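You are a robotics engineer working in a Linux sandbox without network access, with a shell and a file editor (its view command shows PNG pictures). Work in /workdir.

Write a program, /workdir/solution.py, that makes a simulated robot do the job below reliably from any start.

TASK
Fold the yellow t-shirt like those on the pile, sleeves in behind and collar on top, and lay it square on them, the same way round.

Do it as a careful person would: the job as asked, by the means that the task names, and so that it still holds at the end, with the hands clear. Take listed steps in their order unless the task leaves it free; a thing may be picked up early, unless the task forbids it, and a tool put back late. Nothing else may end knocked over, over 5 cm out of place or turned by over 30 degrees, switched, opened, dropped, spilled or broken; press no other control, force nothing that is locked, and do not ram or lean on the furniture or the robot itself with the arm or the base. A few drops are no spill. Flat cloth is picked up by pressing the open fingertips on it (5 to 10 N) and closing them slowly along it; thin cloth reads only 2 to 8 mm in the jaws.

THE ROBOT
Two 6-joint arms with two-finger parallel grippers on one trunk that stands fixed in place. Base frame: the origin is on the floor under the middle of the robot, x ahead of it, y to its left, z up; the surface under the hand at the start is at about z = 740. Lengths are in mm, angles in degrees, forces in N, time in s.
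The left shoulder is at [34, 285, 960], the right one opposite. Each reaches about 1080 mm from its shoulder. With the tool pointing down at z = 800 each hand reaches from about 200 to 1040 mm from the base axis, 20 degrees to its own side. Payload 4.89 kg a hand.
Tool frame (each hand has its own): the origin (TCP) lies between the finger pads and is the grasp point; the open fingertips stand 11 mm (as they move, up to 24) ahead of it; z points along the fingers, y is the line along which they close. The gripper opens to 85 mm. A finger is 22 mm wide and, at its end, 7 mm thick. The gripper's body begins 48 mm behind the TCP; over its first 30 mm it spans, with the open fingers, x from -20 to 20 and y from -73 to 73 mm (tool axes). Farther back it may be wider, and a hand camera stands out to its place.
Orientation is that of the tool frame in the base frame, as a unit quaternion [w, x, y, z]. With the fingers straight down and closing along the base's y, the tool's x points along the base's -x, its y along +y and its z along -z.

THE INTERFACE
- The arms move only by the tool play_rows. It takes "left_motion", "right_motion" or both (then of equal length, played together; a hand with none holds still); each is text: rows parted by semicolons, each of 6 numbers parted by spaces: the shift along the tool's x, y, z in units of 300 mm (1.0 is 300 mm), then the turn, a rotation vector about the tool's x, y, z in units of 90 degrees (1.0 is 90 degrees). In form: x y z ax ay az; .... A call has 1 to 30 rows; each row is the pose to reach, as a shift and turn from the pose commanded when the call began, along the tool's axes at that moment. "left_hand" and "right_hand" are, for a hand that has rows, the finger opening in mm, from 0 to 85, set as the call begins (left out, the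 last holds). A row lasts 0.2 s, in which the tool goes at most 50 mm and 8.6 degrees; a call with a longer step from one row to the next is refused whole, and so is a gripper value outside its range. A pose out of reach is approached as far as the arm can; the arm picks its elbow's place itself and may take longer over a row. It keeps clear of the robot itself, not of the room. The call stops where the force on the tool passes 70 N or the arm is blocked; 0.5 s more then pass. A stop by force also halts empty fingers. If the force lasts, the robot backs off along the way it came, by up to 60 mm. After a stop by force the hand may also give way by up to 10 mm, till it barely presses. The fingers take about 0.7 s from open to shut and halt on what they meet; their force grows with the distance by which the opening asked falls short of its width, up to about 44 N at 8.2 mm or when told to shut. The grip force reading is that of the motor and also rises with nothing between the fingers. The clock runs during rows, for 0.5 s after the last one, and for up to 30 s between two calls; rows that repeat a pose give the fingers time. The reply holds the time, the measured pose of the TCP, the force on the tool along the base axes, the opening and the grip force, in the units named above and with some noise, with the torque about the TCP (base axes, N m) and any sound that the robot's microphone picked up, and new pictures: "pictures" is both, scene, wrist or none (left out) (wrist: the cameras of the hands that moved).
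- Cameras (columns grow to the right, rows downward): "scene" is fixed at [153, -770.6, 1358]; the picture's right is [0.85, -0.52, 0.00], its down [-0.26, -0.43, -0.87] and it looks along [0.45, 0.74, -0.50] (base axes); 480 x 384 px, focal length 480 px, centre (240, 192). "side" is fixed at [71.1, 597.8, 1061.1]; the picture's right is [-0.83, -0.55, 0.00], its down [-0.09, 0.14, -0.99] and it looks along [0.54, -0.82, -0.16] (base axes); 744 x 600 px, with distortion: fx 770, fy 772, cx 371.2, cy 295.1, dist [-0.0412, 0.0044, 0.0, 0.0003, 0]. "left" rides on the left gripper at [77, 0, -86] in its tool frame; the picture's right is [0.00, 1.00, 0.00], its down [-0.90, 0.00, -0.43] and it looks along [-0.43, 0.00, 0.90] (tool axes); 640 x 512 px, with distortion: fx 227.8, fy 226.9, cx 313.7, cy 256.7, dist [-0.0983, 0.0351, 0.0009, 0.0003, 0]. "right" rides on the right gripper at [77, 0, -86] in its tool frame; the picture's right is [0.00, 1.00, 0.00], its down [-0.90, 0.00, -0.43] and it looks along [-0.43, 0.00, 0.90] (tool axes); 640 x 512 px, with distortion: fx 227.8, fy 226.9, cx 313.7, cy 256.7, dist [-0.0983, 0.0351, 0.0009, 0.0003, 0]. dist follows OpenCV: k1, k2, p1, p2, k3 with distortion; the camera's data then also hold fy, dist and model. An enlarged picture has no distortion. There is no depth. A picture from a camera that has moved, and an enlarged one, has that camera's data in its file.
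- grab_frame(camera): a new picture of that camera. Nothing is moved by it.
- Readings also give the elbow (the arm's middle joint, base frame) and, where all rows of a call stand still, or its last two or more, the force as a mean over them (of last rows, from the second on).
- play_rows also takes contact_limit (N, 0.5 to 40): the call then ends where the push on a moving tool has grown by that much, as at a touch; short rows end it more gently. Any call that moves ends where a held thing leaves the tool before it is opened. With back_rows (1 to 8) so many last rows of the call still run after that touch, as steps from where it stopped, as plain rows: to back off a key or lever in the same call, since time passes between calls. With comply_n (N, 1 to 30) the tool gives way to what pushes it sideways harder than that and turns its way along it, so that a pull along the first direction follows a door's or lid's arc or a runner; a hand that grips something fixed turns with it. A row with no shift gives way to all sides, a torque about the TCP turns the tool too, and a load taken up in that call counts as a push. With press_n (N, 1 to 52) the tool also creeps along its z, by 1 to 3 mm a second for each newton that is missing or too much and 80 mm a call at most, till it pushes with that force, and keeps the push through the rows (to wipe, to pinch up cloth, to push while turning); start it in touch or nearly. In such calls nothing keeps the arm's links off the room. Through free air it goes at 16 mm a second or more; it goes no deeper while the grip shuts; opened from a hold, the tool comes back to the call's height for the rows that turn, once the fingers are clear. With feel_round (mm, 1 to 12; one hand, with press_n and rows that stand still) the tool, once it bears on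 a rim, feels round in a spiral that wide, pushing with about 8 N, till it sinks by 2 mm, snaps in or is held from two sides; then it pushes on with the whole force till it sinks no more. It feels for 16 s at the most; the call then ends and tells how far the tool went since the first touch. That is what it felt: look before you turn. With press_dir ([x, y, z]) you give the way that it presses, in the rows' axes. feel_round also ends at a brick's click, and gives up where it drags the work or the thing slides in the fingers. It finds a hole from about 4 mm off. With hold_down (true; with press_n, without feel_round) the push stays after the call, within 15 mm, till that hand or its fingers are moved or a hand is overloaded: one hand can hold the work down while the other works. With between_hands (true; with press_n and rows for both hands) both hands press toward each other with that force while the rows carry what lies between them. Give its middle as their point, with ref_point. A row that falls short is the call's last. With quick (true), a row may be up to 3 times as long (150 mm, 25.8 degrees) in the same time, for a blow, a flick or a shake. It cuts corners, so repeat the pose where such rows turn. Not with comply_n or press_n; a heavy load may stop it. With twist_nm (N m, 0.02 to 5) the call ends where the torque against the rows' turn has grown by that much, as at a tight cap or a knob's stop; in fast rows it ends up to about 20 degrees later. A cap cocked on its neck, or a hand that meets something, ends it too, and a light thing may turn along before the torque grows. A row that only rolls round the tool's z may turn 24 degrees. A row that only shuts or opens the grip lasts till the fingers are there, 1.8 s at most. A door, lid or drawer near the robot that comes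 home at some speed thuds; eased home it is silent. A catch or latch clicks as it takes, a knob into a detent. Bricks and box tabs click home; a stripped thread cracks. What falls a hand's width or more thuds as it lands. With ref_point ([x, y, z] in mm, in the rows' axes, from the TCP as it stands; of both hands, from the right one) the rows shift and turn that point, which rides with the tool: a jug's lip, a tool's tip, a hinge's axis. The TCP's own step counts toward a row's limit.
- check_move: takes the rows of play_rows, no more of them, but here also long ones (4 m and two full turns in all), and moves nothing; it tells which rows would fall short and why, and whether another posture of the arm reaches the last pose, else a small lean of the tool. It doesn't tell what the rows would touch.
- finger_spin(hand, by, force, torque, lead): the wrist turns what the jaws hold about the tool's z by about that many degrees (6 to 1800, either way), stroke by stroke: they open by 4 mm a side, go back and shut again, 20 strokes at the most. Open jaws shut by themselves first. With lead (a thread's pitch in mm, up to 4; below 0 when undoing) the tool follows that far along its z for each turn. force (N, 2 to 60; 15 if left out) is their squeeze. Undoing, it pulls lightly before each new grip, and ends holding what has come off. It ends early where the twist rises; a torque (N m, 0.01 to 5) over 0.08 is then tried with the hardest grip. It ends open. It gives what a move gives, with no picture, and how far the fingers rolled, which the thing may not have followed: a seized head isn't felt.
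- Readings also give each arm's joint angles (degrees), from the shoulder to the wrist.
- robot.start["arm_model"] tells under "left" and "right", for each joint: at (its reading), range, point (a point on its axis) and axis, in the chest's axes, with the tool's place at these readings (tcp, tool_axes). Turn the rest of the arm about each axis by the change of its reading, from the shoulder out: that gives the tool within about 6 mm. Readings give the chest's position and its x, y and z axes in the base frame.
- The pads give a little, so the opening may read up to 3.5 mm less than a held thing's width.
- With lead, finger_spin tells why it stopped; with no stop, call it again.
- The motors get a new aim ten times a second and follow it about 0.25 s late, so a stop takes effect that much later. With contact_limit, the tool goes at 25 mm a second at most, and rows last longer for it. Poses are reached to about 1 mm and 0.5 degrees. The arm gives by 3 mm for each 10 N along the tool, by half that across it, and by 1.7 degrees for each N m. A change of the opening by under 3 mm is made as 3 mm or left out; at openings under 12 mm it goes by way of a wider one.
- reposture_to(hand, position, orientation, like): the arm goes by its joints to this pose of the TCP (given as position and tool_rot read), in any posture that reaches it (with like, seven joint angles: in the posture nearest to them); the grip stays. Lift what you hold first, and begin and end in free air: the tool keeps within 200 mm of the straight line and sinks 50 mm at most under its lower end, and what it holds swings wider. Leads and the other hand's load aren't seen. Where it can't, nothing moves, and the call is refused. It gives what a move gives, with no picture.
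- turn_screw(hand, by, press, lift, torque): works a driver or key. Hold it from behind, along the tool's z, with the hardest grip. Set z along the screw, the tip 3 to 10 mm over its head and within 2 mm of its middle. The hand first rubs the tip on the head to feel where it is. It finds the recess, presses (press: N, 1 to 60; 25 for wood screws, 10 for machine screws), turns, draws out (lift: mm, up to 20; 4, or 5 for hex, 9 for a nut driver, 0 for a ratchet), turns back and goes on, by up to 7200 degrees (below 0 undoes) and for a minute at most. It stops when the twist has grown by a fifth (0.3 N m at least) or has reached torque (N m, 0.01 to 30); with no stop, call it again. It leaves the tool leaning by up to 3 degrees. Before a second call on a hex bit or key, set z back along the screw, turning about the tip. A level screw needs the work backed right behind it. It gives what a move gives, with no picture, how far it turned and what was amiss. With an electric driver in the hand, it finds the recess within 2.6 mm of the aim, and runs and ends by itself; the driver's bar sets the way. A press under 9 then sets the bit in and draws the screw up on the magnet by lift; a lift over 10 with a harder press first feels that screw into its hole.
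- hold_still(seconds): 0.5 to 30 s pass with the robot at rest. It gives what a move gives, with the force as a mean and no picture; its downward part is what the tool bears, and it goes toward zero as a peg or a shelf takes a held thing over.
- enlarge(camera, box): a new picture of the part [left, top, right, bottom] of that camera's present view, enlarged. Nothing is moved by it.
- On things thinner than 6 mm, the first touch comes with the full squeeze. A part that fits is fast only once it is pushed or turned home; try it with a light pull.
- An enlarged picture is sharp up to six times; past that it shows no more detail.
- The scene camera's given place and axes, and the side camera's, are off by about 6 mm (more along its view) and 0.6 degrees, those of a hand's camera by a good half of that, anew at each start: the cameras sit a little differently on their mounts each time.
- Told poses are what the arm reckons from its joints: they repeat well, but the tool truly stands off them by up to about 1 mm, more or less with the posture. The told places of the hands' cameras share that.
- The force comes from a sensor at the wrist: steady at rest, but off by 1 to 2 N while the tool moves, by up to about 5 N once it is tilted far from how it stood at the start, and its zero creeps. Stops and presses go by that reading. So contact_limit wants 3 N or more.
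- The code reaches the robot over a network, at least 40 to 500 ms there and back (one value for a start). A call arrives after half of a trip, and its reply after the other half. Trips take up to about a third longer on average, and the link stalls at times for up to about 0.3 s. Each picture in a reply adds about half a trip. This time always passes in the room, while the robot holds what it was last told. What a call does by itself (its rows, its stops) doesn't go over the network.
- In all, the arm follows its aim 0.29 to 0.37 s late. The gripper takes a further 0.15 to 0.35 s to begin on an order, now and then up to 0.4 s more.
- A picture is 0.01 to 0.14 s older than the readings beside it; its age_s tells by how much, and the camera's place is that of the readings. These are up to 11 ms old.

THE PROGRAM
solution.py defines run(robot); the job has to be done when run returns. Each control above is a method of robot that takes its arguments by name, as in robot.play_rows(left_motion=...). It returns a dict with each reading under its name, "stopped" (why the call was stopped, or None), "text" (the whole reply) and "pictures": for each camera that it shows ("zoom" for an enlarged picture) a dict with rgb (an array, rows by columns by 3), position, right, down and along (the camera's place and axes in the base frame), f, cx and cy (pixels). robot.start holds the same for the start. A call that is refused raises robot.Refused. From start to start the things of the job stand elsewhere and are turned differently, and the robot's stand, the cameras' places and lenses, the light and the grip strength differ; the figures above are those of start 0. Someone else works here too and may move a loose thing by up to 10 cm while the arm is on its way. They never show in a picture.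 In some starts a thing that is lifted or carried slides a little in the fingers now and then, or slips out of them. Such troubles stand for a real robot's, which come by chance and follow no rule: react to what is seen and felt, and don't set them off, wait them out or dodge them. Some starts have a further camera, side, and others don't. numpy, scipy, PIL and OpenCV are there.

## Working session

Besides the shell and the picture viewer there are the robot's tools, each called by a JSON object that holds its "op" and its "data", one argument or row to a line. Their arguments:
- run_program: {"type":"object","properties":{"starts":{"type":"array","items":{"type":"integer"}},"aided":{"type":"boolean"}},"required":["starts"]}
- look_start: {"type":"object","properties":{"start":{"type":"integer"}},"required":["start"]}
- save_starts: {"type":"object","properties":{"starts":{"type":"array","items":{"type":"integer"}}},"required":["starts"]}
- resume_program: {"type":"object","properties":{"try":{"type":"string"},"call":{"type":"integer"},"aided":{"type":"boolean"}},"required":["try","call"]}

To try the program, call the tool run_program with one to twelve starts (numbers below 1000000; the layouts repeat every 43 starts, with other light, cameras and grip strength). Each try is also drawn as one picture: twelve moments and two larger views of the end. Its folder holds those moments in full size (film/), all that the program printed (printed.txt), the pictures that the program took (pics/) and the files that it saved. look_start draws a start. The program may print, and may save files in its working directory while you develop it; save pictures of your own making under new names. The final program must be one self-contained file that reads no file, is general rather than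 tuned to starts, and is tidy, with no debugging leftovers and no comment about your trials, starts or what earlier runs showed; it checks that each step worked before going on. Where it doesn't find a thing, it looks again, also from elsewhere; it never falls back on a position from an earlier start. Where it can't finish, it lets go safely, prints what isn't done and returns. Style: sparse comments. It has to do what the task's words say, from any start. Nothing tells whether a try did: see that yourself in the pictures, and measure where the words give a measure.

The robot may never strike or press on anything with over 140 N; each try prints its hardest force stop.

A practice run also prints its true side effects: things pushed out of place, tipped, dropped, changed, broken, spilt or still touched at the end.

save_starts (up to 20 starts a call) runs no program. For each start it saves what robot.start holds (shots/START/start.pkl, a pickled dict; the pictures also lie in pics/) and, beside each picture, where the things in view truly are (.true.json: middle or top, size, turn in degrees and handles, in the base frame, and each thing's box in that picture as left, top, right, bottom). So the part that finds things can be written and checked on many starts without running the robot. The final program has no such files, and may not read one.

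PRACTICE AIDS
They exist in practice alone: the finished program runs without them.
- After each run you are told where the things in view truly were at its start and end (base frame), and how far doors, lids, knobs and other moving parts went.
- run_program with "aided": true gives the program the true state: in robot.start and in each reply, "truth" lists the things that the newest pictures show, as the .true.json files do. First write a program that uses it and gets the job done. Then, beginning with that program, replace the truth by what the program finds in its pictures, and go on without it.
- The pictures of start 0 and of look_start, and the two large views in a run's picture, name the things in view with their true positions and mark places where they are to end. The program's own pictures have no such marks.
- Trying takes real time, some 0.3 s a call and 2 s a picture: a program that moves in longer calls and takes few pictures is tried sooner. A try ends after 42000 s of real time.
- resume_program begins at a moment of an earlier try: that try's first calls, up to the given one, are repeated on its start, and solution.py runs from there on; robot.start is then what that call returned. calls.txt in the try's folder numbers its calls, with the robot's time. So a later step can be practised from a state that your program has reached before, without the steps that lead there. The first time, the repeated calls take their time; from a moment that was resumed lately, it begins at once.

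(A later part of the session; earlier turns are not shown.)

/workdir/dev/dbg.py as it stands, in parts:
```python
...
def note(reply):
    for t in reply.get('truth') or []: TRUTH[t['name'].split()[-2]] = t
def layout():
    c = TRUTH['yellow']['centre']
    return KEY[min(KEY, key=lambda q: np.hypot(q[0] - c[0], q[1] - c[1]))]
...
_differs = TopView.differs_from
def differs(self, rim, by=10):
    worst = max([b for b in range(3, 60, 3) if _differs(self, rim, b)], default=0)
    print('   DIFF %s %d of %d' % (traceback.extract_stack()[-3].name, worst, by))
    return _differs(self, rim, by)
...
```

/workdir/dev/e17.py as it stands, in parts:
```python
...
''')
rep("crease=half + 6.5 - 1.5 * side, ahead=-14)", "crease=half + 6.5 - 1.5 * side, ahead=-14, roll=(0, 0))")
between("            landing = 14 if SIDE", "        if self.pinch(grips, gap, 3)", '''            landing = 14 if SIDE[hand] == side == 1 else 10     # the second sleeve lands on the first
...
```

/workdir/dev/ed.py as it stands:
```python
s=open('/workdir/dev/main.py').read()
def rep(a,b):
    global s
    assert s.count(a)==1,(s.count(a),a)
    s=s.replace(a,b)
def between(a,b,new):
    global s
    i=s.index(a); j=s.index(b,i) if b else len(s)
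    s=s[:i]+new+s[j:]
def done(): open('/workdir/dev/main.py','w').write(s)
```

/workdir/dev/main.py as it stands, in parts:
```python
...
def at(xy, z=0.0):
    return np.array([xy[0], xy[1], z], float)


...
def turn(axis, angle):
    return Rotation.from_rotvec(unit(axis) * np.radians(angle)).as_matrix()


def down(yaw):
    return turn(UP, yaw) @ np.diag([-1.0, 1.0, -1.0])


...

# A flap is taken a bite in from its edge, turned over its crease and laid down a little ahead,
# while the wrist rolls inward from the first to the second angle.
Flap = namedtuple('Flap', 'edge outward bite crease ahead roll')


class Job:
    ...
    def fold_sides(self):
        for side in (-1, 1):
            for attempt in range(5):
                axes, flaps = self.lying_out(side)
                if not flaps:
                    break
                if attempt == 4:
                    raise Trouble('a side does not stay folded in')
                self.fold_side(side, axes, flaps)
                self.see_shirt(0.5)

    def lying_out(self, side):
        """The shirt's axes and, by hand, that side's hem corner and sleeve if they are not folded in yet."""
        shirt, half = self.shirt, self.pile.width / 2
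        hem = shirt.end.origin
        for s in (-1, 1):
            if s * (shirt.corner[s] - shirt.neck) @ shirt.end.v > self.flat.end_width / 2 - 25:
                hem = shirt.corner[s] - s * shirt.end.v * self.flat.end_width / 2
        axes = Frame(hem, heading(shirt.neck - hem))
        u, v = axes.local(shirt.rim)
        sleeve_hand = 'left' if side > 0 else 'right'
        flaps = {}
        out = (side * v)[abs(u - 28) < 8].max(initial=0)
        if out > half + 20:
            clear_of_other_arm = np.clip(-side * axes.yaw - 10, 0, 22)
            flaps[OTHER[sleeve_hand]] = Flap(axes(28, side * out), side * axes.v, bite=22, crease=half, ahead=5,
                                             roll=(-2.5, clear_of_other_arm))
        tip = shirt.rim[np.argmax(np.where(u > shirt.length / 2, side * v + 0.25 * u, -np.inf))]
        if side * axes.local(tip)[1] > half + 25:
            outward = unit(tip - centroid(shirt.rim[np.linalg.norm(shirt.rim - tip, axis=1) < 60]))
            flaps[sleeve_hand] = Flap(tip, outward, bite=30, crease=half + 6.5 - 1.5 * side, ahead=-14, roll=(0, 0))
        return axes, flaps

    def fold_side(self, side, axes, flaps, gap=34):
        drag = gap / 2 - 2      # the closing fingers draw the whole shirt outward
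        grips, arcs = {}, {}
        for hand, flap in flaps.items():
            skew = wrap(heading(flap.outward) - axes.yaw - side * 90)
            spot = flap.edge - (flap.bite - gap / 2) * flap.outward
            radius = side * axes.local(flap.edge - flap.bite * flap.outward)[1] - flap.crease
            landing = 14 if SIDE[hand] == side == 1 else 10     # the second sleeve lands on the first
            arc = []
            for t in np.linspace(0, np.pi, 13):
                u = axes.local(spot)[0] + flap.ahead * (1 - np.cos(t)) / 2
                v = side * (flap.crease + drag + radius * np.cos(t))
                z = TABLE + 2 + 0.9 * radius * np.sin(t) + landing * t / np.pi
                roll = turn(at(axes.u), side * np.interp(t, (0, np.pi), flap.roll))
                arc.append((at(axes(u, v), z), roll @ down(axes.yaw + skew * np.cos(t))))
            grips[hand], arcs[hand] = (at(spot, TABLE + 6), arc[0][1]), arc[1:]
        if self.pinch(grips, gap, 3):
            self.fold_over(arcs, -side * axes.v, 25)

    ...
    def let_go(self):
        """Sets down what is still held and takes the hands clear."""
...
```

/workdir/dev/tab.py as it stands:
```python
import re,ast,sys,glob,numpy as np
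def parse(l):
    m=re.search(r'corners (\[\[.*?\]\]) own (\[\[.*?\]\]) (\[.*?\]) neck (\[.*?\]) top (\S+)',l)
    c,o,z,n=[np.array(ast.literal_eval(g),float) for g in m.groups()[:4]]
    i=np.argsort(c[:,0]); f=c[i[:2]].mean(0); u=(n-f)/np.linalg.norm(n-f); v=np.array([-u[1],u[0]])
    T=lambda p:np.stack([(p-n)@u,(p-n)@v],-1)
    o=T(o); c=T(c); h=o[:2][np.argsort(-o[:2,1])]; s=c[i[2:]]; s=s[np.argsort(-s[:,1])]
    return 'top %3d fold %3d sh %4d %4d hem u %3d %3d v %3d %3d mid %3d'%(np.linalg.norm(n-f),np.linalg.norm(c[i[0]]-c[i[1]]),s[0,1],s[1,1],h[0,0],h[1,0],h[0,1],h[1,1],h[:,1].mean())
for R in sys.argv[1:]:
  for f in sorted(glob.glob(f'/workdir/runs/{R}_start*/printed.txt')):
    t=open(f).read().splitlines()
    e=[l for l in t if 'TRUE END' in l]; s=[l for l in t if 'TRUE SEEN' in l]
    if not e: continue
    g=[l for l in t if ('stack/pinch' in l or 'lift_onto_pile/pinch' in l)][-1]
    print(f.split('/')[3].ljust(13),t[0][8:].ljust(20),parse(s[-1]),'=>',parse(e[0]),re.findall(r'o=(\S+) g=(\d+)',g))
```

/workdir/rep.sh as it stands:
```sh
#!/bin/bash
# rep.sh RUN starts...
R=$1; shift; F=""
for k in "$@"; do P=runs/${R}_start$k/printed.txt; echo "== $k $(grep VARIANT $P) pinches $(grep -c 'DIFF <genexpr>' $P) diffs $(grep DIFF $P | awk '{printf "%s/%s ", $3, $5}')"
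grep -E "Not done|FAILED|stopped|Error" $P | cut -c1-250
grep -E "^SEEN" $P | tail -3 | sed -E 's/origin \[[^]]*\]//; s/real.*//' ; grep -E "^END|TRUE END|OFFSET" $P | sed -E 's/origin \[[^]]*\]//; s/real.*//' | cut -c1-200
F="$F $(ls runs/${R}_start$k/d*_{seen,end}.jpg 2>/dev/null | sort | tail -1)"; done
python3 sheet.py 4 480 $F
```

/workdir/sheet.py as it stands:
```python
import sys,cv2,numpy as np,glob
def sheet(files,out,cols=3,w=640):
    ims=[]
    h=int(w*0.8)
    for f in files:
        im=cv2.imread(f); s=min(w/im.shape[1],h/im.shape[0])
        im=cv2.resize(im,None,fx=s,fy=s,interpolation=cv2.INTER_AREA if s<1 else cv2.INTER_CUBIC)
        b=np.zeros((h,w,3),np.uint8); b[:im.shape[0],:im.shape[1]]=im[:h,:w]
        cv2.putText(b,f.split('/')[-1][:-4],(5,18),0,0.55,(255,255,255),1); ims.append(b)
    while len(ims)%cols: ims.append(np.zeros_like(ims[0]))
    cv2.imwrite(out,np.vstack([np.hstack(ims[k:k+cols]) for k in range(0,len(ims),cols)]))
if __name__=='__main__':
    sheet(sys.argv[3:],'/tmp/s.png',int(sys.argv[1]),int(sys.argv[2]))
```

```bash
cd /workdir; python3 - <<'E'
import glob,re,ast,collections
D=collections.defaultdict(list)
for f in sorted(glob.glob('runs/017_*/printed.txt')):
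    row=[]
    for l in open(f):
        if l.startswith('RESULT'):
            _,n,r,p,ok,rest=l.split(' ',5)
            o=ast.literal_eval(rest)[0] if ok!='trouble' and rest.strip()!='[]' else [(None,0),(None,0)]
            row.append('(%s,%s) %s'%(r,p,o[0][0])); D[r,p].append(o)
    print(f[9:-12].ljust(9),' | '.join(row))
for k,v in D.items(): print(k,'hem',[o[0][0] for o in v],'\n    sleeve',[o[1] for o in v])
E
```

```text
start10   (-2.5,6) 1.9 | (0,0) 2.2 | (2,0) 3.0 | (-2.5,0) 3.7 | (-4,10) 2.2 | (0,0) 2.2 | (-2.5,6) 2.2
start133  (-2.5,6) 1.8 | (0,0) 2.4 | (2,0) 2.4 | (-2.5,0) 2.4 | (-4,10) 2.4 | (0,0) 2.4 | (-2.5,6) 3.1
start149  (-2.5,6) 2.3 | (0,0) 2.3 | (2,0) 3.2 | (-2.5,0) 2.9 | (-4,10) 2.3 | (0,0) 2.3 | (-2.5,6) 2.3
start173  (0,0) 2.0 | (2,0) 2.3 | (-2.5,0) 2.3 | (-4,10) 2.3 | (0,0) 2.9 | (-2.5,6) 2.3 | (-2.5,6) 2.3
start175  (-2.5,0) 2.0 | (-4,10) 2.0 | (0,0) 2.3 | (-2.5,6) 2.3 | (-2.5,6) 2.3 | (0,0) 2.3 | (2,0) 2.9
start178  (0,0) 3.1 | (2,0) 3.1 | (-2.5,0) 2.4 | (-4,10) 2.9 | (0,0) 2.9 | (-2.5,6) 2.9 | (-2.5,6) 3.1
start180  (-2.5,0) 2.0 | (-4,10) 2.4 | (0,0) 2.4 | (-2.5,6) 2.4 | (-2.5,6) 2.4 | (0,0) 2.4 | (2,0) 2.4
start184  (2,0) 3.2 | (-2.5,0) 2.3 | (-4,10) 2.3 | (0,0) 2.3 | (-2.5,6) 2.3 | (-2.5,6) 2.3 | (0,0) 2.8
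start186  (-4,10) 2.1 | (0,0) 2.4 | (-2.5,6) 2.4 | (-2.5,6) 2.4 | (0,0) 2.4 | (2,0) 2.4 | (-2.5,0) 2.4
start187  (-2.5,6) 2.0 | (0,0) 2.8 | (2,0) 2.5 | (-2.5,0) 2.5 | (-4,10) 2.5 | (0,0) 2.5 | (-2.5,6) 2.5
start190  (-2.5,0) 2.3 | (-4,10) 2.3 | (0,0) 2.9 | (-2.5,6) 2.9 | (-2.5,6) 2.3 | (0,0) 2.9 | (2,0) 3.2
start195  (-2.5,0) 2.0 | (-4,10) 2.4 | (0,0) 2.4 | (-2.5,6) 2.4 | (-2.5,6) 2.4 | (0,0) 2.4 | (2,0) 2.8
('-2.5', '6') hem [1.9, 2.2, 1.8, 3.1, 2.3, 2.3, 2.3, 2.3, 2.3, 2.3, 2.9, 3.1, 2.4, 2.4, 2.3, 2.3, 2.4, 2.4, 2.0, 2.5, 2.9, 2.3, 2.4, 2.4] 
    sleeve [(2.2, 30), (0.0, 22), (3.1, 29), (3.1, 29), (4.0, 4), (3.6, 22), (3.2, 44), (3.2, 44), (2.9, 38), (2.9, 38), (2.9, 45), (2.9, 45), (2.8, 42), (2.8, 42), (2.8, 43), (2.8, 43), (3.3, 35), (3.3, 36), (3.6, 9), (3.1, 30), (4.1, 9), (3.2, 29), (3.2, 42), (3.6, 43)]
('0', '0') hem [2.2, 2.2, 2.4, 2.4, 2.3, 2.3, 2.0, 2.9, 2.3, 2.3, 3.1, 2.9, 2.4, 2.4, 2.3, 2.8, 2.4, 2.4, 2.8, 2.5, 2.9, 2.9, 2.4, 2.4] 
    sleeve [(3.0, 30), (3.3, 30), (3.1, 28), (3.1, 29), (3.2, 22), (3.6, 22), (2.9, 44), (3.2, 44), (2.9, 38), (3.2, 38), (1.9, 44), (2.9, 45), (2.8, 41), (2.8, 42), (2.8, 43), (2.8, 44), (2.7, 36), (3.3, 35), (3.1, 31), (3.6, 32), (3.2, 29), (3.2, 29), (3.2, 43), (3.2, 43)]
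('2', '0') hem [3.0, 2.4, 3.2, 2.3, 2.9, 3.1, 2.4, 3.2, 2.4, 2.5, 3.2, 2.8] 
    sleeve [(3.0, 29), (3.1, 29), (3.2, 21), (2.9, 44), (2.9, 39), (1.9, 45), (2.8, 42), (2.1, 44), (3.3, 36), (3.1, 31), (3.5, 28), (3.2, 43)]
('-2.5', '0') hem [3.7, 2.4, 2.9, 2.3, 2.0, 2.4, 2.0, 2.3, 2.4, 2.5, 2.3, 2.0] 
    sleeve [(3.3, 30), (3.1, 29), (3.2, 22), (3.2, 44), (2.3, 38), (2.9, 44), (2.4, 42), (2.3, 44), (3.3, 36), (3.6, 31), (4.1, 7), (2.0, 43)]
('-4', '10') hem [2.2, 2.4, 2.3, 2.3, 2.0, 2.9, 2.4, 2.3, 2.1, 2.5, 2.3, 2.4] 
    sleeve [(3.3, 30), (3.1, 29), (3.2, 22), (3.2, 44), (2.9, 38), (2.9, 45), (2.8, 42), (2.8, 44), (2.4, 36), (3.1, 31), (3.2, 29), (2.8, 43)]
```

```bash
cd /workdir/dev && cat > e18.py <<'E'
exec(open('ed.py').read())
rep('''# A flap is taken a bite in from its edge, turned over its crease and laid down a little ahead,
# while the wrist rolls inward from the first to the second angle.
Flap = namedtuple('Flap', 'edge outward bite crease ahead roll')
''', '''# A flap is taken a bite in from its edge, turned over its crease and laid down a little ahead.
# To clear the other arm, the wrist pitches forward at first and rolls inward at last.
Flap = namedtuple('Flap', 'edge outward bite crease ahead pitch roll', defaults=(0, 0))
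''')
rep('''            clear_of_other_arm = np.clip(-side * axes.yaw - 10, 0, 22)
''','')
rep("roll=(-2.5, clear_of_other_arm))", "pitch=7, roll=np.clip(-side * axes.yaw - 10, 0, 22))")
rep(", ahead=-14, roll=(0, 0))", ", ahead=-14)")
rep('''                roll = turn(at(axes.u), side * np.interp(t, (0, np.pi), flap.roll))
                arc.append((at(axes(u, v), z), roll @ down(axes.yaw + skew * np.cos(t))))
''','''                roll = turn(at(axes.u), side * np.interp(t, (0, np.pi), (-dip, flap.roll)))
                pitch = turn(at(axes.v), flap.pitch * (1 - t / np.pi))
                arc.append((at(axes(u, v), z), roll @ pitch @ down(axes.yaw + skew * np.cos(t))))
''')
rep('''draw the whole shirt outward
''','''draw the whole shirt outward
        dip = 2.5               # sets the outer finger on the table, to catch the edge
''')
done()
E
python3 e18.py; python3 dry.py 150 | cut -c1-200; cat > x18.py <<'E'
_run = run
def run(robot):
    note(robot.start)
    print('VARIANT', layout() if TRUTH else '')
    try: _run(robot)
    except Exception: print('FAILED', traceback.format_exc()[-900:])
    print(' ' * 3000)
E
sed -i 's/def differs(self, rim, by=10)/def differs(self, rim, by=12)/' dbg.py
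cat main.py dbg.py x18.py > ../solution.py
```

```text
look_down n<20: 1 n<35: 7 known [(0, (36, 'fing', 'sh')), (16, (46, 'fing', 'sh')), (4, (46, 'fing', 'sh'))]
       (3, 'fing', 'sh', [217, -335, 877], [234, -498, 877]) ([539.0, -54.0], -9, [324.0, -424.0], 10)
       (26, 'fing', 'sh', [296, -369, 880], [236, -542, 880]) ([493.0, -114.0], 9, [357.0, -526.0], -24)
fold_sides/f/fold_side/pinch-1 n<20: 2 n<35: 7 known [(0, (42, 'cam', 'sh')), (10, (45, 'cam', 'upper')), (5, (48, 'w3', 'fore'))]
       (9, 'cam', 'sh', [257, -253, 822], [513, -472, 822]) ([506.0, -188.0], -23, [492.0, -626.0], 12)
       (18, 'cam', 'sh', [276, -267, 824], [546, -473, 824]) ([520.0, -189.0], -19, [516.0, -611.0], 18)
fold_sides/f/fold_side/pinch/press-1 n<20: 0 n<35: 2 known [(5, (51, 'w3', 'fore')), (10, (62, 'w2', 'upper')), (0, (68, 'w2', 'upper'))]
       (26, 'w3', 'fore', [593, -211, 746], [905, -120, 746]) ([685.0, 31.0], 31, [568.0, -464.0], 30)
       (27, 'w3', 'fore', [565, -218, 746], [873, -116, 746]) ([648.0, 27.0], 33, [431.0, -422.0], 3)
fold_sides/f/fold_side/fold_over-1 n<20: 0 n<35: 1 known [(5, (59, 'w3', 'fore')), (0, (65, 'cam', 'sh')), (10, (65, 'w2', 'upper'))]
       (33, 'w3', 'w2', [515, 89, 771], [738, 293, 798]) ([658.0, 237.0], 31, [657.0, -305.0], 10)
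       (35, 'w3', 'fore', [592, -208, 754], [902, -116, 769]) ([685.0, 31.0], 31, [568.0, -464.0], 30)
fold_sides/f/fold_side/fold_over/lay-1 n<20: 0 n<35: 1 known [(22, (53, 'w3', 'w2')), (5, (74, 'w3', 'fore')), (7, (75, 'w3', 'fore'))]
       (23, 'w3', 'w2', [491, 130, 802], [709, 339, 802]) ([658.0, 237.0], 31, [657.0, -305.0], 10)
       (39, 'w3', 'w2', [530, 82, 802], [804, 209, 802]) ([722.0, 129.0], 12, [550.0, -341.0], -19)
fold_sides/see_shirt/yellow_rim/look_from-1 n<20: 1 n<35: 2 known [(22, (48, 'w3', 'w2')), (24, (59, 'w3', 'w2')), (5, (63, 'w3', 'w2'))]
       (18, 'w3', 'w2', [494, 146, 882], [710, 325, 882]) ([658.0, 237.0], 31, [657.0, -305.0], 10)
       (32, 'w3', 'w2', [533, 92, 880], [803, 197, 880]) ([722.0, 129.0], 12, [550.0, -341.0], -19)
fold_sides/f/fold_side/pinch1 n<20: 0 n<35: 2 known [(27, (84, 'fore', 'w3')), (15, (100, 'w2', 'w3')), (21, (101, 'w2', 'w3'))]
       (28, 'fore', 'w3', [838, 195, 790], [524, 280, 790]) ([628.0, 53.0], -30, [614.0, -337.0], 24)
       (31, 'fore', 'w3', [822, 199, 790], [508, 284, 790]) ([612.0, 57.0], -30, [595.0, -360.0], 25)
fold_sides/f/fold_side/pinch/press1 n<20: 0 n<35: 0 known [(27, (91, 'fore', 'w3')), (15, (100, 'w2', 'w3')), (21, (101, 'w2', 'w3'))]
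       (36, 'fore', 'w3', [838, 195, 746], [524, 280, 746]) ([628.0, 53.0], -30, [614.0, -337.0], 24)
       (40, 'fore', 'w3', [822, 199, 746], [508, 284, 746]) ([612.0, 57.0], -30, [595.0, -360.0], 25)
fold_sides/f/fold_side/fold_over1 n<20: 0 n<35: 0 known [(15, (60, 'fore', 'w3')), (27, (77, 'fore', 'w3')), (21, (91, 'fore', 'w3'))]
       (44, 'fore', 'w3', [801, 37, 756], [521, 154, 752]) ([711.0, 90.0], -9, [540.0, -386.0], -15)
       (46, 'fore', 'w3', [757, 76, 756], [495, 231, 752]) ([675.0, 141.0], -17, [525.0, -333.0], -17)
fold_sides/f/fold_side/fold_over/lay1 n<20: 0 n<35: 0 known [(15, (60, 'fore', 'w3')), (27, (77, 'fore', 'w3')), (21, (91, 'fore', 'w3'))]
       (44, 'fore', 'w3', [801, 37, 756], [521, 154, 752]) ([711.0, 90.0], -9, [540.0, -386.0], -15)
       (46, 'fore', 'w3', [744, 35, 806], [483, 190, 802]) ([675.0, 141.0], -17, [525.0, -333.0], -17)
fold_sides/see_shirt/yellow_rim/look_from1 n<20: 0 n<35: 0 known [(15, (54, 'fore', 'w3')), (27, (70, 'w2', 'w3')), (21, (78, 'w2', 'w3'))]
       (36, 'fore', 'w3', [744, 35, 847], [483, 190, 846]) ([675.0, 141.0], -17, [525.0, -333.0], -17)
       (39, 'fore', 'w3', [795, -5, 848], [514, 112, 847]) ([711.0, 90.0], -9, [540.0, -386.0], -15)
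stack/lift_onto_pile/lay n<20: 1 n<35: 1 known [(0, (50, 'fing', 'sh')), (18, (52, 'w3', 'w2')), (16, (55, 'fing', 'sh'))]
       (19, 'fing', 'sh', [204, -377, 848], [228, -509, 848]) ([539.0, -54.0], -9, [324.0, -424.0], 10)
       (40, 'fing', 'sh', [282, -419, 848], [227, -542, 848]) ([493.0, -114.0], 9, [357.0, -526.0], -24)
TROUBLE the left hand cannot reach that far stack n<20: 1 n<35: 1 known []
       (-99,) ([515.0, -211.0], 2, [511.0, -650.0], 9)
```

```bash
cd /workdir/dev && cat > e19.py <<'E'
exec(open('ed.py').read())
rep('''                self.fold_side(side, axes, flaps)
''', '''                try:
                    self.fold_side(side, axes, flaps)
                except Stopped:
                    self.let_go()
''')
done()
E
python3 e19.py; python3 dry.py 0 | cut -c1-160 | grep known; cat main.py dbg.py x18.py > ../solution.py
```

```text
look_down n<20: 0 n<35: 0 known [(0, (36, 'fing', 'sh')), (16, (46, 'fing', 'sh')), (4, (46, 'fing', 'sh'))]
fold_sides/f/fold_side/pinch-1 n<20: 0 n<35: 0 known [(0, (42, 'cam', 'sh')), (10, (45, 'cam', 'upper')), (5, (48, 'w3', 'fore'))]
fold_sides/f/fold_side/pinch/press-1 n<20: 0 n<35: 0 known [(5, (51, 'w3', 'fore')), (10, (62, 'w2', 'upper')), (0, (68, 'w2', 'upper'))]
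fold_sides/f/fold_side/fold_over/lay-1 n<20: 0 n<35: 0 known [(22, (53, 'w3', 'w2')), (5, (74, 'w3', 'fore')), (7, (75, 'w3', 'fore'))]
fold_sides/see_shirt/yellow_rim/look_from-1 n<20: 0 n<35: 0 known [(22, (48, 'w3', 'w2')), (24, (59, 'w3', 'w2')), (5, (63, 'w3', 'w2'))]
fold_sides/see_shirt/yellow_rim/look_from1 n<20: 0 n<35: 0 known [(15, (54, 'fore', 'w3')), (27, (70, 'w2', 'w3')), (21, (78, 'w2', 'w3'))]
stack/lift_onto_pile/lay n<20: 0 n<35: 0 known [(0, (50, 'fing', 'sh')), (18, (52, 'w3', 'w2')), (16, (55, 'fing', 'sh'))]
```

{"op": "run_program", "data": {
  "starts": [134,151,158,129,139,199,133,149,153,195,155,136],
  "aided": true
}}

```text
start 134: the program ran to its end; ended at 148 s after 50 calls; force stops 0; side effects: none; picture: runs/018_start134/film.png
truly, at the start (base frame, mm): yellow t-shirt middle [684.0, 58.0, 742.0], its own corners (two of the hem, then the upper outer ends) [[553.0, -195.0, 742.0], [402.0, 101.0, 742.0], [672.0, 335.0, 743.0], [901.0, -115.0, 743.0]], the middle of its top edge [865.0, 150.0, 742.0], 100% lying open; folded blue t-shirt middle [559.0, -441.0, 771.0], turned -73.0 degrees; folded grey t-shirt middle [568.0, -428.0, 750.0], turned -75.0 degrees
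truly, at the end (base frame, mm): yellow t-shirt middle [550.0, -443.0, 793.0], its own corners (two of the hem, then the upper outer ends) [[619.0, -350.0, 789.0], [660.0, -457.0, 788.0], [564.0, -390.0, 790.0], [598.0, -471.0, 795.0]], the middle of its top edge [663.0, -415.0, 783.0], 29% lying open; folded blue t-shirt middle [559.0, -441.0, 771.0], turned -73.0 degrees; folded grey t-shirt middle [568.0, -428.0, 750.0], turned -75.0 degrees

start 151: the program ran to its end; ended at 147 s after 50 calls; force stops 0; side effects: none; picture: runs/018_start151/film.png
truly, at the start (base frame, mm): yellow t-shirt middle [624.0, 218.0, 742.0], its own corners (two of the hem, then the upper outer ends) [[468.0, -20.0, 742.0], [348.0, 290.0, 742.0], [641.0, 495.0, 743.0], [822.0, 24.0, 743.0]], the middle of its top edge [813.0, 291.0, 742.0], 100% lying open; folded blue t-shirt middle [616.0, -327.0, 771.0], turned -93.0 degrees; folded grey t-shirt middle [626.0, -329.0, 750.0], turned -95.0 degrees
truly, at the end (base frame, mm): yellow t-shirt middle [601.0, -325.0, 794.0], its own corners (two of the hem, then the upper outer ends) [[699.0, -283.0, 786.0], [684.0, -371.0, 785.0], [641.0, -276.0, 791.0], [631.0, -375.0, 801.0]], the middle of its top edge [719.0, -333.0, 783.0], 28% lying open; folded blue t-shirt middle [616.0, -327.0, 771.0], turned -93.0 degrees; folded grey t-shirt middle [626.0, -329.0, 750.0], turned -95.0 degrees

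start 158: the program ran to its end; ended at 157 s after 47 calls; force stops 0; side effects: none; picture: runs/018_start158/film.png
truly, at the start (base frame, mm): yellow t-shirt middle [603.0, -46.0, 742.0], its own corners (two of the hem, then the upper outer ends) [[444.0, -284.0, 742.0], [327.0, 28.0, 742.0], [621.0, 230.0, 743.0], [799.0, -242.0, 743.0]], the middle of its top edge [792.0, 25.0, 742.0], 100% lying open; folded blue t-shirt middle [565.0, -503.0, 771.0], turned -61.0 degrees; folded grey t-shirt middle [571.0, -498.0, 750.0], turned -63.0 degrees
truly, at the end (base frame, mm): yellow t-shirt middle [552.0, -512.0, 794.0], its own corners (two of the hem, then the upper outer ends) [[609.0, -433.0, 787.0], [654.0, -514.0, 793.0], [554.0, -457.0, 792.0], [593.0, -539.0, 796.0]], the middle of its top edge [659.0, -458.0, 783.0], 29% lying open; folded blue t-shirt middle [565.0, -503.0, 771.0], turned -61.0 degrees; folded grey t-shirt middle [571.0, -498.0, 750.0], turned -63.0 degrees

start 129: the program ran to its end; ended at 143 s after 50 calls; force stops 0; side effects: none; picture: runs/018_start129/film.png
truly, at the start (base frame, mm): yellow t-shirt middle [496.0, -127.0, 742.0], its own corners (two of the hem, then the upper outer ends) [[254.0, -278.0, 742.0], [276.0, 54.0, 742.0], [627.0, 117.0, 743.0], [594.0, -387.0, 743.0]], the middle of its top edge [698.0, -141.0, 742.0], 100% lying open; folded blue t-shirt middle [363.0, -546.0, 771.0], turned -122.0 degrees; folded grey t-shirt middle [372.0, -543.0, 750.0], turned -124.0 degrees
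truly, at the end (base frame, mm): yellow t-shirt middle [349.0, -539.0, 794.0], its own corners (two of the hem, then the upper outer ends) [[460.0, -550.0, 786.0], [408.0, -617.0, 786.0], [405.0, -522.0, 791.0], [350.0, -599.0, 799.0]], the middle of its top edge [445.0, -606.0, 783.0], 29% lying open; folded blue t-shirt middle [363.0, -546.0, 771.0], turned -122.0 degrees; folded grey t-shirt middle [372.0, -542.0, 750.0], turned -124.0 degrees

start 139: the program ran to its end; ended at 134 s after 48 calls; force stops 0; side effects: none; picture: runs/018_start139/film.png
truly, at the start (base frame, mm): yellow t-shirt middle [533.0, -178.0, 742.0], its own corners (two of the hem, then the upper outer ends) [[281.0, -311.0, 742.0], [326.0, 19.0, 742.0], [681.0, 57.0, 743.0], [613.0, -443.0, 743.0]], the middle of its top edge [734.0, -205.0, 742.0], 100% lying open; folded blue t-shirt middle [516.0, -609.0, 771.0], turned -71.0 degrees; folded grey t-shirt middle [524.0, -604.0, 750.0], turned -73.0 degrees
truly, at the end (base frame, mm): yellow t-shirt middle [506.0, -617.0, 794.0], its own corners (two of the hem, then the upper outer ends) [[574.0, -530.0, 786.0], [600.0, -621.0, 786.0], [531.0, -559.0, 795.0], [561.0, -647.0, 800.0]], the middle of its top edge [615.0, -581.0, 783.0], 29% lying open; folded blue t-shirt middle [516.0, -609.0, 771.0], turned -71.0 degrees; folded grey t-shirt middle [524.0, -604.0, 750.0], turned -73.0 degrees

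start 199: the program ran to its end; ended at 129 s after 47 calls; force stops 0; side effects: none; picture: runs/018_start199/film.png
truly, at the start (base frame, mm): yellow t-shirt middle [625.0, 42.0, 742.0], its own corners (two of the hem, then the upper outer ends) [[355.0, -51.0, 742.0], [451.0, 268.0, 742.0], [808.0, 250.0, 743.0], [662.0, -233.0, 743.0]], the middle of its top edge [819.0, -17.0, 742.0], 100% lying open; folded blue t-shirt middle [622.0, -362.0, 771.0], turned -76.0 degrees; folded grey t-shirt middle [632.0, -350.0, 750.0], turned -78.0 degrees
truly, at the end (base frame, mm): yellow t-shirt middle [605.0, -365.0, 793.0], its own corners (two of the hem, then the upper outer ends) [[672.0, -288.0, 789.0], [712.0, -386.0, 787.0], [636.0, -319.0, 789.0], [656.0, -394.0, 796.0]], the middle of its top edge [721.0, -344.0, 783.0], 30% lying open; folded blue t-shirt middle [622.0, -363.0, 771.0], turned -76.0 degrees; folded grey t-shirt middle [632.0, -350.0, 750.0], turned -79.0 degrees

start 133: the program ran to its end; ended at 146 s after 50 calls; force stops 0; side effects: none; picture: runs/018_start133/film.png
truly, at the start (base frame, mm): yellow t-shirt middle [546.0, -40.0, 742.0], its own corners (two of the hem, then the upper outer ends) [[333.0, -230.0, 742.0], [298.0, 101.0, 742.0], [633.0, 223.0, 743.0], [687.0, -279.0, 743.0]], the middle of its top edge [747.0, -18.0, 742.0], 100% lying open; folded blue t-shirt middle [404.0, -566.0, 771.0], turned -97.0 degrees; folded grey t-shirt middle [414.0, -569.0, 750.0], turned -99.0 degrees
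truly, at the end (base frame, mm): yellow t-shirt middle [391.0, -565.0, 794.0], its own corners (two of the hem, then the upper outer ends) [[478.0, -539.0, 787.0], [471.0, -634.0, 787.0], [442.0, -528.0, 797.0], [426.0, -610.0, 804.0]], the middle of its top edge [513.0, -574.0, 783.0], 30% lying open; folded blue t-shirt middle [404.0, -566.0, 771.0], turned -97.0 degrees; folded grey t-shirt middle [414.0, -569.0, 750.0], turned -99.0 degrees

start 149: the program ran to its end; ended at 130 s after 48 calls; force stops 0; side effects: none; picture: runs/018_start149/film.png
truly, at the start (base frame, mm): yellow t-shirt middle [593.0, -4.0, 742.0], its own corners (two of the hem, then the upper outer ends) [[394.0, -208.0, 742.0], [336.0, 120.0, 742.0], [662.0, 265.0, 743.0], [750.0, -232.0, 743.0]], the middle of its top edge [793.0, 32.0, 742.0], 100% lying open; folded blue t-shirt middle [509.0, -400.0, 771.0], turned -89.0 degrees; folded grey t-shirt middle [522.0, -393.0, 750.0], turned -91.0 degrees
truly, at the end (base frame, mm): yellow t-shirt middle [500.0, -397.0, 793.0], its own corners (two of the hem, then the upper outer ends) [[592.0, -330.0, 793.0], [581.0, -444.0, 787.0], [536.0, -347.0, 791.0], [545.0, -439.0, 802.0]], the middle of its top edge [618.0, -379.0, 783.0], 30% lying open; folded blue t-shirt middle [509.0, -400.0, 771.0], turned -89.0 degrees; folded grey t-shirt middle [522.0, -393.0, 750.0], turned -91.0 degrees

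start 153: the program ran to its end; ended at 142 s after 50 calls; force stops 0; side effects: none; picture: runs/018_start153/film.png
truly, at the start (base frame, mm): yellow t-shirt middle [667.0, 120.0, 742.0], its own corners (two of the hem, then the upper outer ends) [[500.0, -111.0, 742.0], [395.0, 205.0, 742.0], [697.0, 395.0, 743.0], [855.0, -84.0, 743.0]], the middle of its top edge [860.0, 183.0, 742.0], 100% lying open; folded blue t-shirt middle [579.0, -401.0, 771.0], turned -91.0 degrees; folded grey t-shirt middle [590.0, -398.0, 750.0], turned -93.0 degrees
truly, at the end (base frame, mm): yellow t-shirt middle [568.0, -397.0, 794.0], its own corners (two of the hem, then the upper outer ends) [[666.0, -331.0, 791.0], [652.0, -451.0, 785.0], [610.0, -344.0, 795.0], [610.0, -439.0, 800.0]], the middle of its top edge [686.0, -389.0, 783.0], 29% lying open; folded blue t-shirt middle [579.0, -401.0, 771.0], turned -91.0 degrees; folded grey t-shirt middle [590.0, -398.0, 750.0], turned -93.0 degrees

start 195: the program ran to its end; ended at 145 s after 51 calls; force stops 0; side effects: none; picture: runs/018_start195/film.png
truly, at the start (base frame, mm): yellow t-shirt middle [553.0, 45.0, 742.0], its own corners (two of the hem, then the upper outer ends) [[346.0, -151.0, 742.0], [301.0, 179.0, 742.0], [633.0, 310.0, 743.0], [700.0, -190.0, 743.0]], the middle of its top edge [754.0, 72.0, 742.0], 100% lying open; folded blue t-shirt middle [456.0, -339.0, 771.0], turned -67.0 degrees; folded grey t-shirt middle [463.0, -335.0, 750.0], turned -69.0 degrees
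truly, at the end (base frame, mm): yellow t-shirt middle [444.0, -347.0, 794.0], its own corners (two of the hem, then the upper outer ends) [[496.0, -272.0, 786.0], [550.0, -377.0, 784.0], [462.0, -296.0, 793.0], [500.0, -358.0, 797.0]], the middle of its top edge [556.0, -298.0, 783.0], 31% lying open; folded blue t-shirt middle [456.0, -339.0, 771.0], turned -66.0 degrees; folded grey t-shirt middle [463.0, -335.0, 750.0], turned -69.0 degrees

start 155: the program ran to its end; ended at 137 s after 48 calls; force stops 0; side effects: none; picture: runs/018_start155/film.png
truly, at the start (base frame, mm): yellow t-shirt middle [588.0, -32.0, 742.0], its own corners (two of the hem, then the upper outer ends) [[364.0, -209.0, 742.0], [348.0, 124.0, 742.0], [690.0, 226.0, 743.0], [714.0, -278.0, 743.0]], the middle of its top edge [790.0, -22.0, 742.0], 100% lying open; folded blue t-shirt middle [648.0, -449.0, 771.0], turned -116.0 degrees; folded grey t-shirt middle [657.0, -445.0, 750.0], turned -119.0 degrees
truly, at the end (base frame, mm): yellow t-shirt middle [633.0, -445.0, 793.0], its own corners (two of the hem, then the upper outer ends) [[728.0, -439.0, 787.0], [699.0, -523.0, 786.0], [694.0, -427.0, 791.0], [642.0, -505.0, 796.0]], the middle of its top edge [743.0, -496.0, 783.0], 29% lying open; folded blue t-shirt middle [648.0, -449.0, 771.0], turned -116.0 degrees; folded grey t-shirt middle [657.0, -445.0, 750.0], turned -119.0 degrees

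start 136: the program ran to its end; ended at 147 s after 49 calls; force stops 0; side effects: none; picture: runs/018_start136/film.png
truly, at the start (base frame, mm): yellow t-shirt middle [669.0, -68.0, 742.0], its own corners (two of the hem, then the upper outer ends) [[454.0, -256.0, 742.0], [423.0, 76.0, 742.0], [760.0, 193.0, 743.0], [807.0, -309.0, 743.0]], the middle of its top edge [871.0, -50.0, 742.0], 100% lying open; folded blue t-shirt middle [680.0, -445.0, 771.0], turned -67.0 degrees; folded grey t-shirt middle [688.0, -434.0, 750.0], turned -70.0 degrees
truly, at the end (base frame, mm): yellow t-shirt middle [665.0, -450.0, 794.0], its own corners (two of the hem, then the upper outer ends) [[733.0, -368.0, 786.0], [766.0, -445.0, 788.0], [689.0, -389.0, 794.0], [721.0, -480.0, 800.0]], the middle of its top edge [772.0, -404.0, 783.0], 28% lying open; folded blue t-shirt middle [679.0, -445.0, 771.0], turned -67.0 degrees; folded grey t-shirt middle [688.0, -434.0, 750.0], turned -70.0 degrees
```

```bash
cd /workdir; ./rep.sh 018 134 151 158 129 139 199 133 149 153 195 155 136 | cut -c1-220 | grep -v "TRUE END"; python3 dev/tab.py 016 018
```

```text
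== 134 VARIANT 5 pinches 0 diffs 0/10 0/10 0/10 3/10 0/10 3/10 0/12 3/20 3/10 0/10 3/12 
SEEN  yaw 25.0 endyaw 1.5 L 439.1 W 183.7 endW 184.8 over 5.8 neck [439, 5] 
SEEN  yaw 25.0 endyaw 1.5 L 220.0 W 183.1 endW 188.7 over 5.2 neck [220, -4] 
SEEN  yaw 193.2 endyaw -0.5 L 220.4 W 181.4 endW 187.0 over 2.3 neck [220, -2] 
OFFSET [2, -1] -0.7
END  yaw 17.4 endyaw 0.5 L 226.3 W 189.1 endW 182.5 over 3.7 neck [226, 2] 
== 151 VARIANT 22 pinches 0 diffs 0/10 3/10 3/10 0/10 0/10 3/10 0/12 6/20 3/10 0/10 3/12 
SEEN  yaw 22.5 endyaw -0.3 L 439.5 W 179.4 endW 174.2 over 2.8 neck [440, 2] 
SEEN  yaw 23.2 endyaw 0.3 L 222.8 W 173.4 endW 174.7 over 10.7 neck [223, -3] 
SEEN  yaw 174.2 endyaw -0.2 L 223.5 W 175.2 endW 177.3 over 2.4 neck [223, 2] 
OFFSET [-2, 1] -1.4
END  yaw -3.4 endyaw -1.0 L 230.4 W 183.2 endW 173.1 over 4.6 neck [230, 0] 
== 158 VARIANT 29 pinches 0 diffs 0/10 0/10 0/10 3/10 3/10 0/10 0/12 3/20 3/10 3/10 3/12 
SEEN  yaw 20.7 endyaw -0.1 L 438.7 W 186.8 endW 183.3 over 2.1 neck [439, -1] 
SEEN  yaw 20.7 endyaw 0.4 L 217.7 W 181.0 endW 185.2 over 2.7 neck [218, 1] 
SEEN  yaw 213.0 endyaw 2.0 L 220.5 W 180.2 endW 185.3 over 3.0 neck [220, -3] 
OFFSET [-1, -1] -3.2
END  yaw 26.9 endyaw -0.3 L 226.7 W 186.0 endW 187.1 over 2.5 neck [227, 2] 
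== 129 VARIANT 0 pinches 0 diffs 0/10 3/10 0/10 3/10 0/10 0/10 0/12 3/20 0/10 0/10 3/12 
SEEN  yaw -3.6 endyaw -0.5 L 442.7 W 177.2 endW 175.6 over 4.2 neck [443, 2] 
SEEN  yaw -4.2 endyaw 0.3 L 224.0 W 177.1 endW 176.8 over 2.1 neck [224, -1] 
SEEN  yaw 142.4 endyaw -0.7 L 224.4 W 177.3 endW 181.9 over 2.4 neck [224, -1] 
OFFSET [-2, -3] -3.7
END  yaw -34.8 endyaw 1.1 L 229.1 W 185.0 endW 175.3 over 3.8 neck [229, 1] 
== 139 VARIANT 10 pinches 0 diffs 0/10 3/10 0/10 3/10 0/10 0/10 0/12 3/20 3/10 3/10 3/12 
SEEN  yaw -7.7 endyaw 0.5 L 438.7 W 183.7 endW 167.3 over 3.3 neck [439, -1] 
SEEN  yaw -8.6 endyaw 0.4 L 222.8 W 178.1 endW 179.2 over 1.6 neck [223, -1] 
SEEN  yaw 204.2 endyaw 1.5 L 224.6 W 178.9 endW 184.0 over 2.2 neck [225, -2] 
OFFSET [-2, -5] -2.5
END  yaw 17.5 endyaw 1.0 L 228.9 W 187.9 endW 174.4 over 5.2 neck [229, 2] 
== 199 VARIANT 27 pinches 0 diffs 3/10 0/10 0/10 0/10 3/10 0/10 0/12 3/20 0/10 0/10 3/12 
SEEN  yaw -18.1 endyaw 0.2 L 441.5 W 184.5 endW 182.2 over 3.8 neck [441, 1] 
SEEN  yaw -18.5 endyaw 0.5 L 226.8 W 180.9 endW 178.7 over 3.0 neck [227, 0] 
SEEN  yaw 199.9 endyaw 0.0 L 225.9 W 179.6 endW 178.1 over 3.8 neck [226, 3] 
OFFSET [-3, 1] 1.0
END  yaw 15.6 endyaw 0.5 L 230.4 W 193.7 endW 175.9 over 6.4 neck [230, 7] 
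== 133 VARIANT 4 pinches 0 diffs 0/10 0/10 0/10 3/10 0/10 0/10 0/12 6/20 3/10 3/10 3/12 
SEEN  yaw 6.8 endyaw -0.7 L 441.0 W 185.2 endW 175.4 over 4.1 neck [441, -2] 
SEEN  yaw 6.3 endyaw 1.2 L 226.1 W 179.7 endW 184.5 over 3.5 neck [226, 1] 
SEEN  yaw 169.8 endyaw 0.8 L 227.7 W 180.9 endW 186.9 over 3.5 neck [228, 0] 
OFFSET [2, 0] -1.2
END  yaw -7.2 endyaw 1.3 L 235.0 W 189.4 endW 182.7 over 3.1 neck [235, -4] 
== 149 VARIANT 20 pinches 0 diffs 0/10 3/10 3/10 0/10 0/10 0/10 0/12 6/20 3/10 3/10 3/12 
SEEN  yaw 11.0 endyaw 0.6 L 441.7 W 178.7 endW 170.6 over 4.1 neck [442, 0] 
SEEN  yaw 10.6 endyaw 1.2 L 224.9 W 176.9 endW 178.3 over 2.1 neck [225, -4] 
SEEN  yaw 178.1 endyaw 1.9 L 225.7 W 177.4 endW 178.4 over 3.5 neck [226, 0] 
OFFSET [3, 5] 4.1
END  yaw 6.4 endyaw -4.0 L 229.3 W 188.9 endW 180.6 over 5.2 neck [229, 6] 
== 153 VARIANT 24 pinches 0 diffs 0/10 0/10 0/10 3/10 0/10 0/10 0/12 3/20 3/10 3/10 3/12 
SEEN  yaw 20.3 endyaw -0.3 L 441.8 W 184.6 endW 174.8 over 3.7 neck [442, 1] 
SEEN  yaw 21.2 endyaw 3.0 L 226.2 W 176.8 endW 181.6 over 4.3 neck [226, -3] 
SEEN  yaw 175.4 endyaw 1.9 L 226.7 W 176.6 endW 181.1 over 2.7 neck [227, 1] 
OFFSET [0, 4] 0.9
END  yaw 1.0 endyaw -1.0 L 231.8 W 188.7 endW 174.1 over 5.0 neck [232, 5] 
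== 195 VARIANT 23 pinches 0 diffs 0/10 0/10 0/10 0/10 0/10 0/10 0/12 6/20 3/10 0/10 3/12 
SEEN  yaw 7.2 endyaw 1.2 L 438.6 W 181.8 endW 170.5 over 4.1 neck [439, -2] 
SEEN  yaw 6.4 endyaw 0.8 L 225.2 W 177.3 endW 179.3 over 2.0 neck [225, -1] 
SEEN  yaw 209.7 endyaw 2.4 L 229.6 W 178.8 endW 180.9 over 2.4 neck [230, -2] 
OFFSET [0, -2] -1.3
END  yaw 23.1 endyaw 1.6 L 233.7 W 194.5 endW 182.6 over 3.6 neck [234, 1] 
== 155 VARIANT 26 pinches 0 diffs 3/10 3/10 0/10 3/10 0/10 0/10 0/12 3/20 3/10 0/10 3/12 
SEEN  yaw 4.5 endyaw -1.1 L 438.3 W 171.4 endW 170.7 over 9.2 neck [438, -2] 
SEEN  yaw 4.7 endyaw -1.6 L 216.5 W 174.1 endW 171.0 over 3.3 neck [216, 1] 
SEEN  yaw 149.0 endyaw -0.2 L 218.4 W 174.0 endW 173.7 over 2.7 neck [218, 0] 
OFFSET [0, -3] -1.5
END  yaw -26.7 endyaw 1.1 L 232.8 W 184.8 endW 174.8 over 5.0 neck [233, -3] 
== 136 VARIANT 7 pinches 0 diffs 0/10 3/10 3/10 3/10 0/10 3/10 0/12 3/20 3/10 0/10 3/12 
SEEN  yaw 4.9 endyaw 0.0 L 438.1 W 177.4 endW 166.2 over 2.8 neck [438, -2] 
SEEN  yaw 4.8 endyaw -1.6 L 221.1 W 173.5 endW 174.4 over 1.9 neck [221, -1] 
SEEN  yaw 208.7 endyaw 0.2 L 221.3 W 175.6 endW 175.9 over 2.3 neck [221, -3] 
OFFSET [-4, 0] -0.7
END  yaw 23.0 endyaw 1.2 L 229.5 W 183.8 endW 169.7 over 6.9 neck [229, 4] 
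016_start130  1 inj                top 203 fold 175 sh   81  -79 hem u -12  -4 v  32  -9 mid  11 => top 214 fold 171 sh   96  -90 hem u -15 -28 v  48 -54 mid  -2 [('7.1', '29'), ('7.7', '29')]
016_start133  4                    top 210 fold 175 sh   89  -82 hem u  -8  -8 v  35 -36 mid   0 => top 216 fold 175 sh   99  -91 hem u -24 -28 v  83 -37 mid  22 [('6.3', '28'), ('7.3', '28')]
016_start137  8 inj                top 208 fold 174 sh   80  -82 hem u -15  -8 v  26 -21 mid   2 => top 217 fold 164 sh   90  -91 hem u -22 -27 v  56 -43 mid   6 [('6.4', '36'), ('7.5', '35')]
016_start140  11                   top 206 fold 180 sh   81  -87 hem u  -8 -12 v  28 -18 mid   4 => top 214 fold 184 sh   97  -90 hem u -40 -24 v  32 -52 mid  -9 [('7.2', '28'), ('7.6', '28')]
016_start143  14 inj               top 207 fold 164 sh   71  -90 hem u -12  -7 v  34 -26 mid   3 => top 216 fold 165 sh   97  -81 hem u -24 -25 v  44 -30 mid   7 [('6.4', '34'), ('7.6', '34')]
016_start144  15                   top 210 fold 166 sh   80  -80 hem u -17 -15 v  34 -11 mid  11 => top 217 fold 164 sh   90  -82 hem u -29 -26 v  38 -27 mid   5 [('6.4', '41'), ('6.8', '41')]
016_start149  20 inj               top 209 fold 178 sh  113 -100 hem u  -9   0 v  60 -78 mid  -9 => top 221 fold 175 sh   98 -107 hem u -29 -29 v  99 -67 mid  15 [('7.9', '21'), ('7.9', '21')]
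016_start152  23                   top 199 fold 169 sh   93  -84 hem u  -3  -2 v  41 -21 mid  10 => top 216 fold 169 sh   90  -80 hem u -38 -21 v  41 -38 mid   1 [('6.9', '32'), ('7.3', '31')]
016_start154  25 inj               top 210 fold 177 sh   72  -82 hem u  -7 -13 v  24 -18 mid   3 => top 215 fold 174 sh   89  -80 hem u -21 -26 v  58 -51 mid   3 [('5.4', '41'), ('4.8', '41')]
016_start156  27                   top 200 fold 173 sh   73  -91 hem u -15   4 v  39 -28 mid   5 => top 211 fold 173 sh   91  -87 hem u -17 -19 v  51 -41 mid   4 [('6.5', '34'), ('6.0', '34')]
016_start157  28                   top 209 fold 166 sh   80  -80 hem u  -9  -7 v  22 -10 mid   5 => top 217 fold 163 sh   90  -92 hem u -29 -23 v  51 -37 mid   7 [('7.6', '17'), ('6.8', '24')]
018_start129  0                    top 208 fold 171 sh   90  -79 hem u  -9  -2 v  26 -26 mid   0 => top 213 fold 170 sh   89  -91 hem u -19 -23 v  54 -30 mid  12 [('5.5', '44'), ('6.5', '44')]
018_start133  4                    top 207 fold 180 sh   86  -78 hem u -12 -10 v  30 -28 mid   1 => top 216 fold 184 sh   91  -99 hem u -38 -35 v  32 -63 mid -15 [('8.0', '28'), ('7.7', '28')]
018_start134  5                    top 206 fold 181 sh   76  -92 hem u   2  -4 v  22 -41 mid  -9 => top 213 fold 179 sh   99  -87 hem u -23 -14 v  74 -39 mid  17 [('7.3', '22'), ('7.3', '22')]
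018_start136  7                    top 208 fold 165 sh   88  -80 hem u  -6  -7 v  20 -15 mid   2 => top 216 fold 163 sh   90  -96 hem u -22 -21 v  48 -35 mid   6 [('5.9', '33'), ('5.9', '32')]
018_start139  10                   top 208 fold 173 sh   79  -81 hem u -13 -11 v  20 -21 mid   0 => top 214 fold 170 sh   88  -91 hem u -22 -27 v  62 -33 mid  14 [('6.5', '26'), ('7.9', '26')]
018_start149  20                   top 208 fold 172 sh   87  -79 hem u -12  -8 v  38 -28 mid   5 => top 219 fold 177 sh   91  -97 hem u -19 -45 v  52 -59 mid  -3 [('7.9', '21'), ('7.2', '21')]
018_start151  22                   top 206 fold 163 sh   81  -84 hem u -13  -4 v  48 -30 mid   8 => top 220 fold 165 sh   90  -90 hem u -22 -32 v  48 -39 mid   4 [('6.5', '43'), ('6.8', '43')]
018_start153  24                   top 209 fold 169 sh   81  -80 hem u -12  -8 v  27 -24 mid   1 => top 216 fold 170 sh   89  -91 hem u -16 -37 v  59 -60 mid   0 [('6.1', '35'), ('6.5', '34')]
018_start155  26                   top 201 fold 167 sh   89  -74 hem u  -3   1 v  32 -19 mid   6 => top 218 fold 163 sh   90  -91 hem u -38 -27 v  44 -43 mid   0 [('5.9', '43'), ('5.9', '43')]
018_start158  29                   top 199 fold 184 sh   86  -84 hem u -15  -3 v  61 -30 mid  15 => top 211 fold 184 sh   91  -81 hem u -33 -29 v  44 -48 mid  -1 [('7.6', '21'), ('7.6', '20')]
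018_start195  23                   top 209 fold 175 sh   80  -82 hem u -13 -12 v  30 -19 mid   5 => top 219 fold 178 sh   89  -91 hem u -44 -36 v  47 -70 mid -11 [('6.8', '42'), ('6.0', '43')]
018_start199  27                   top 210 fold 166 sh   82  -95 hem u  -6  -6 v  22 -39 mid  -8 => top 217 fold 163 sh  100  -89 hem u -36 -17 v  65 -38 mid  13 [('5.5', '32'), ('5.5', '32')]
```

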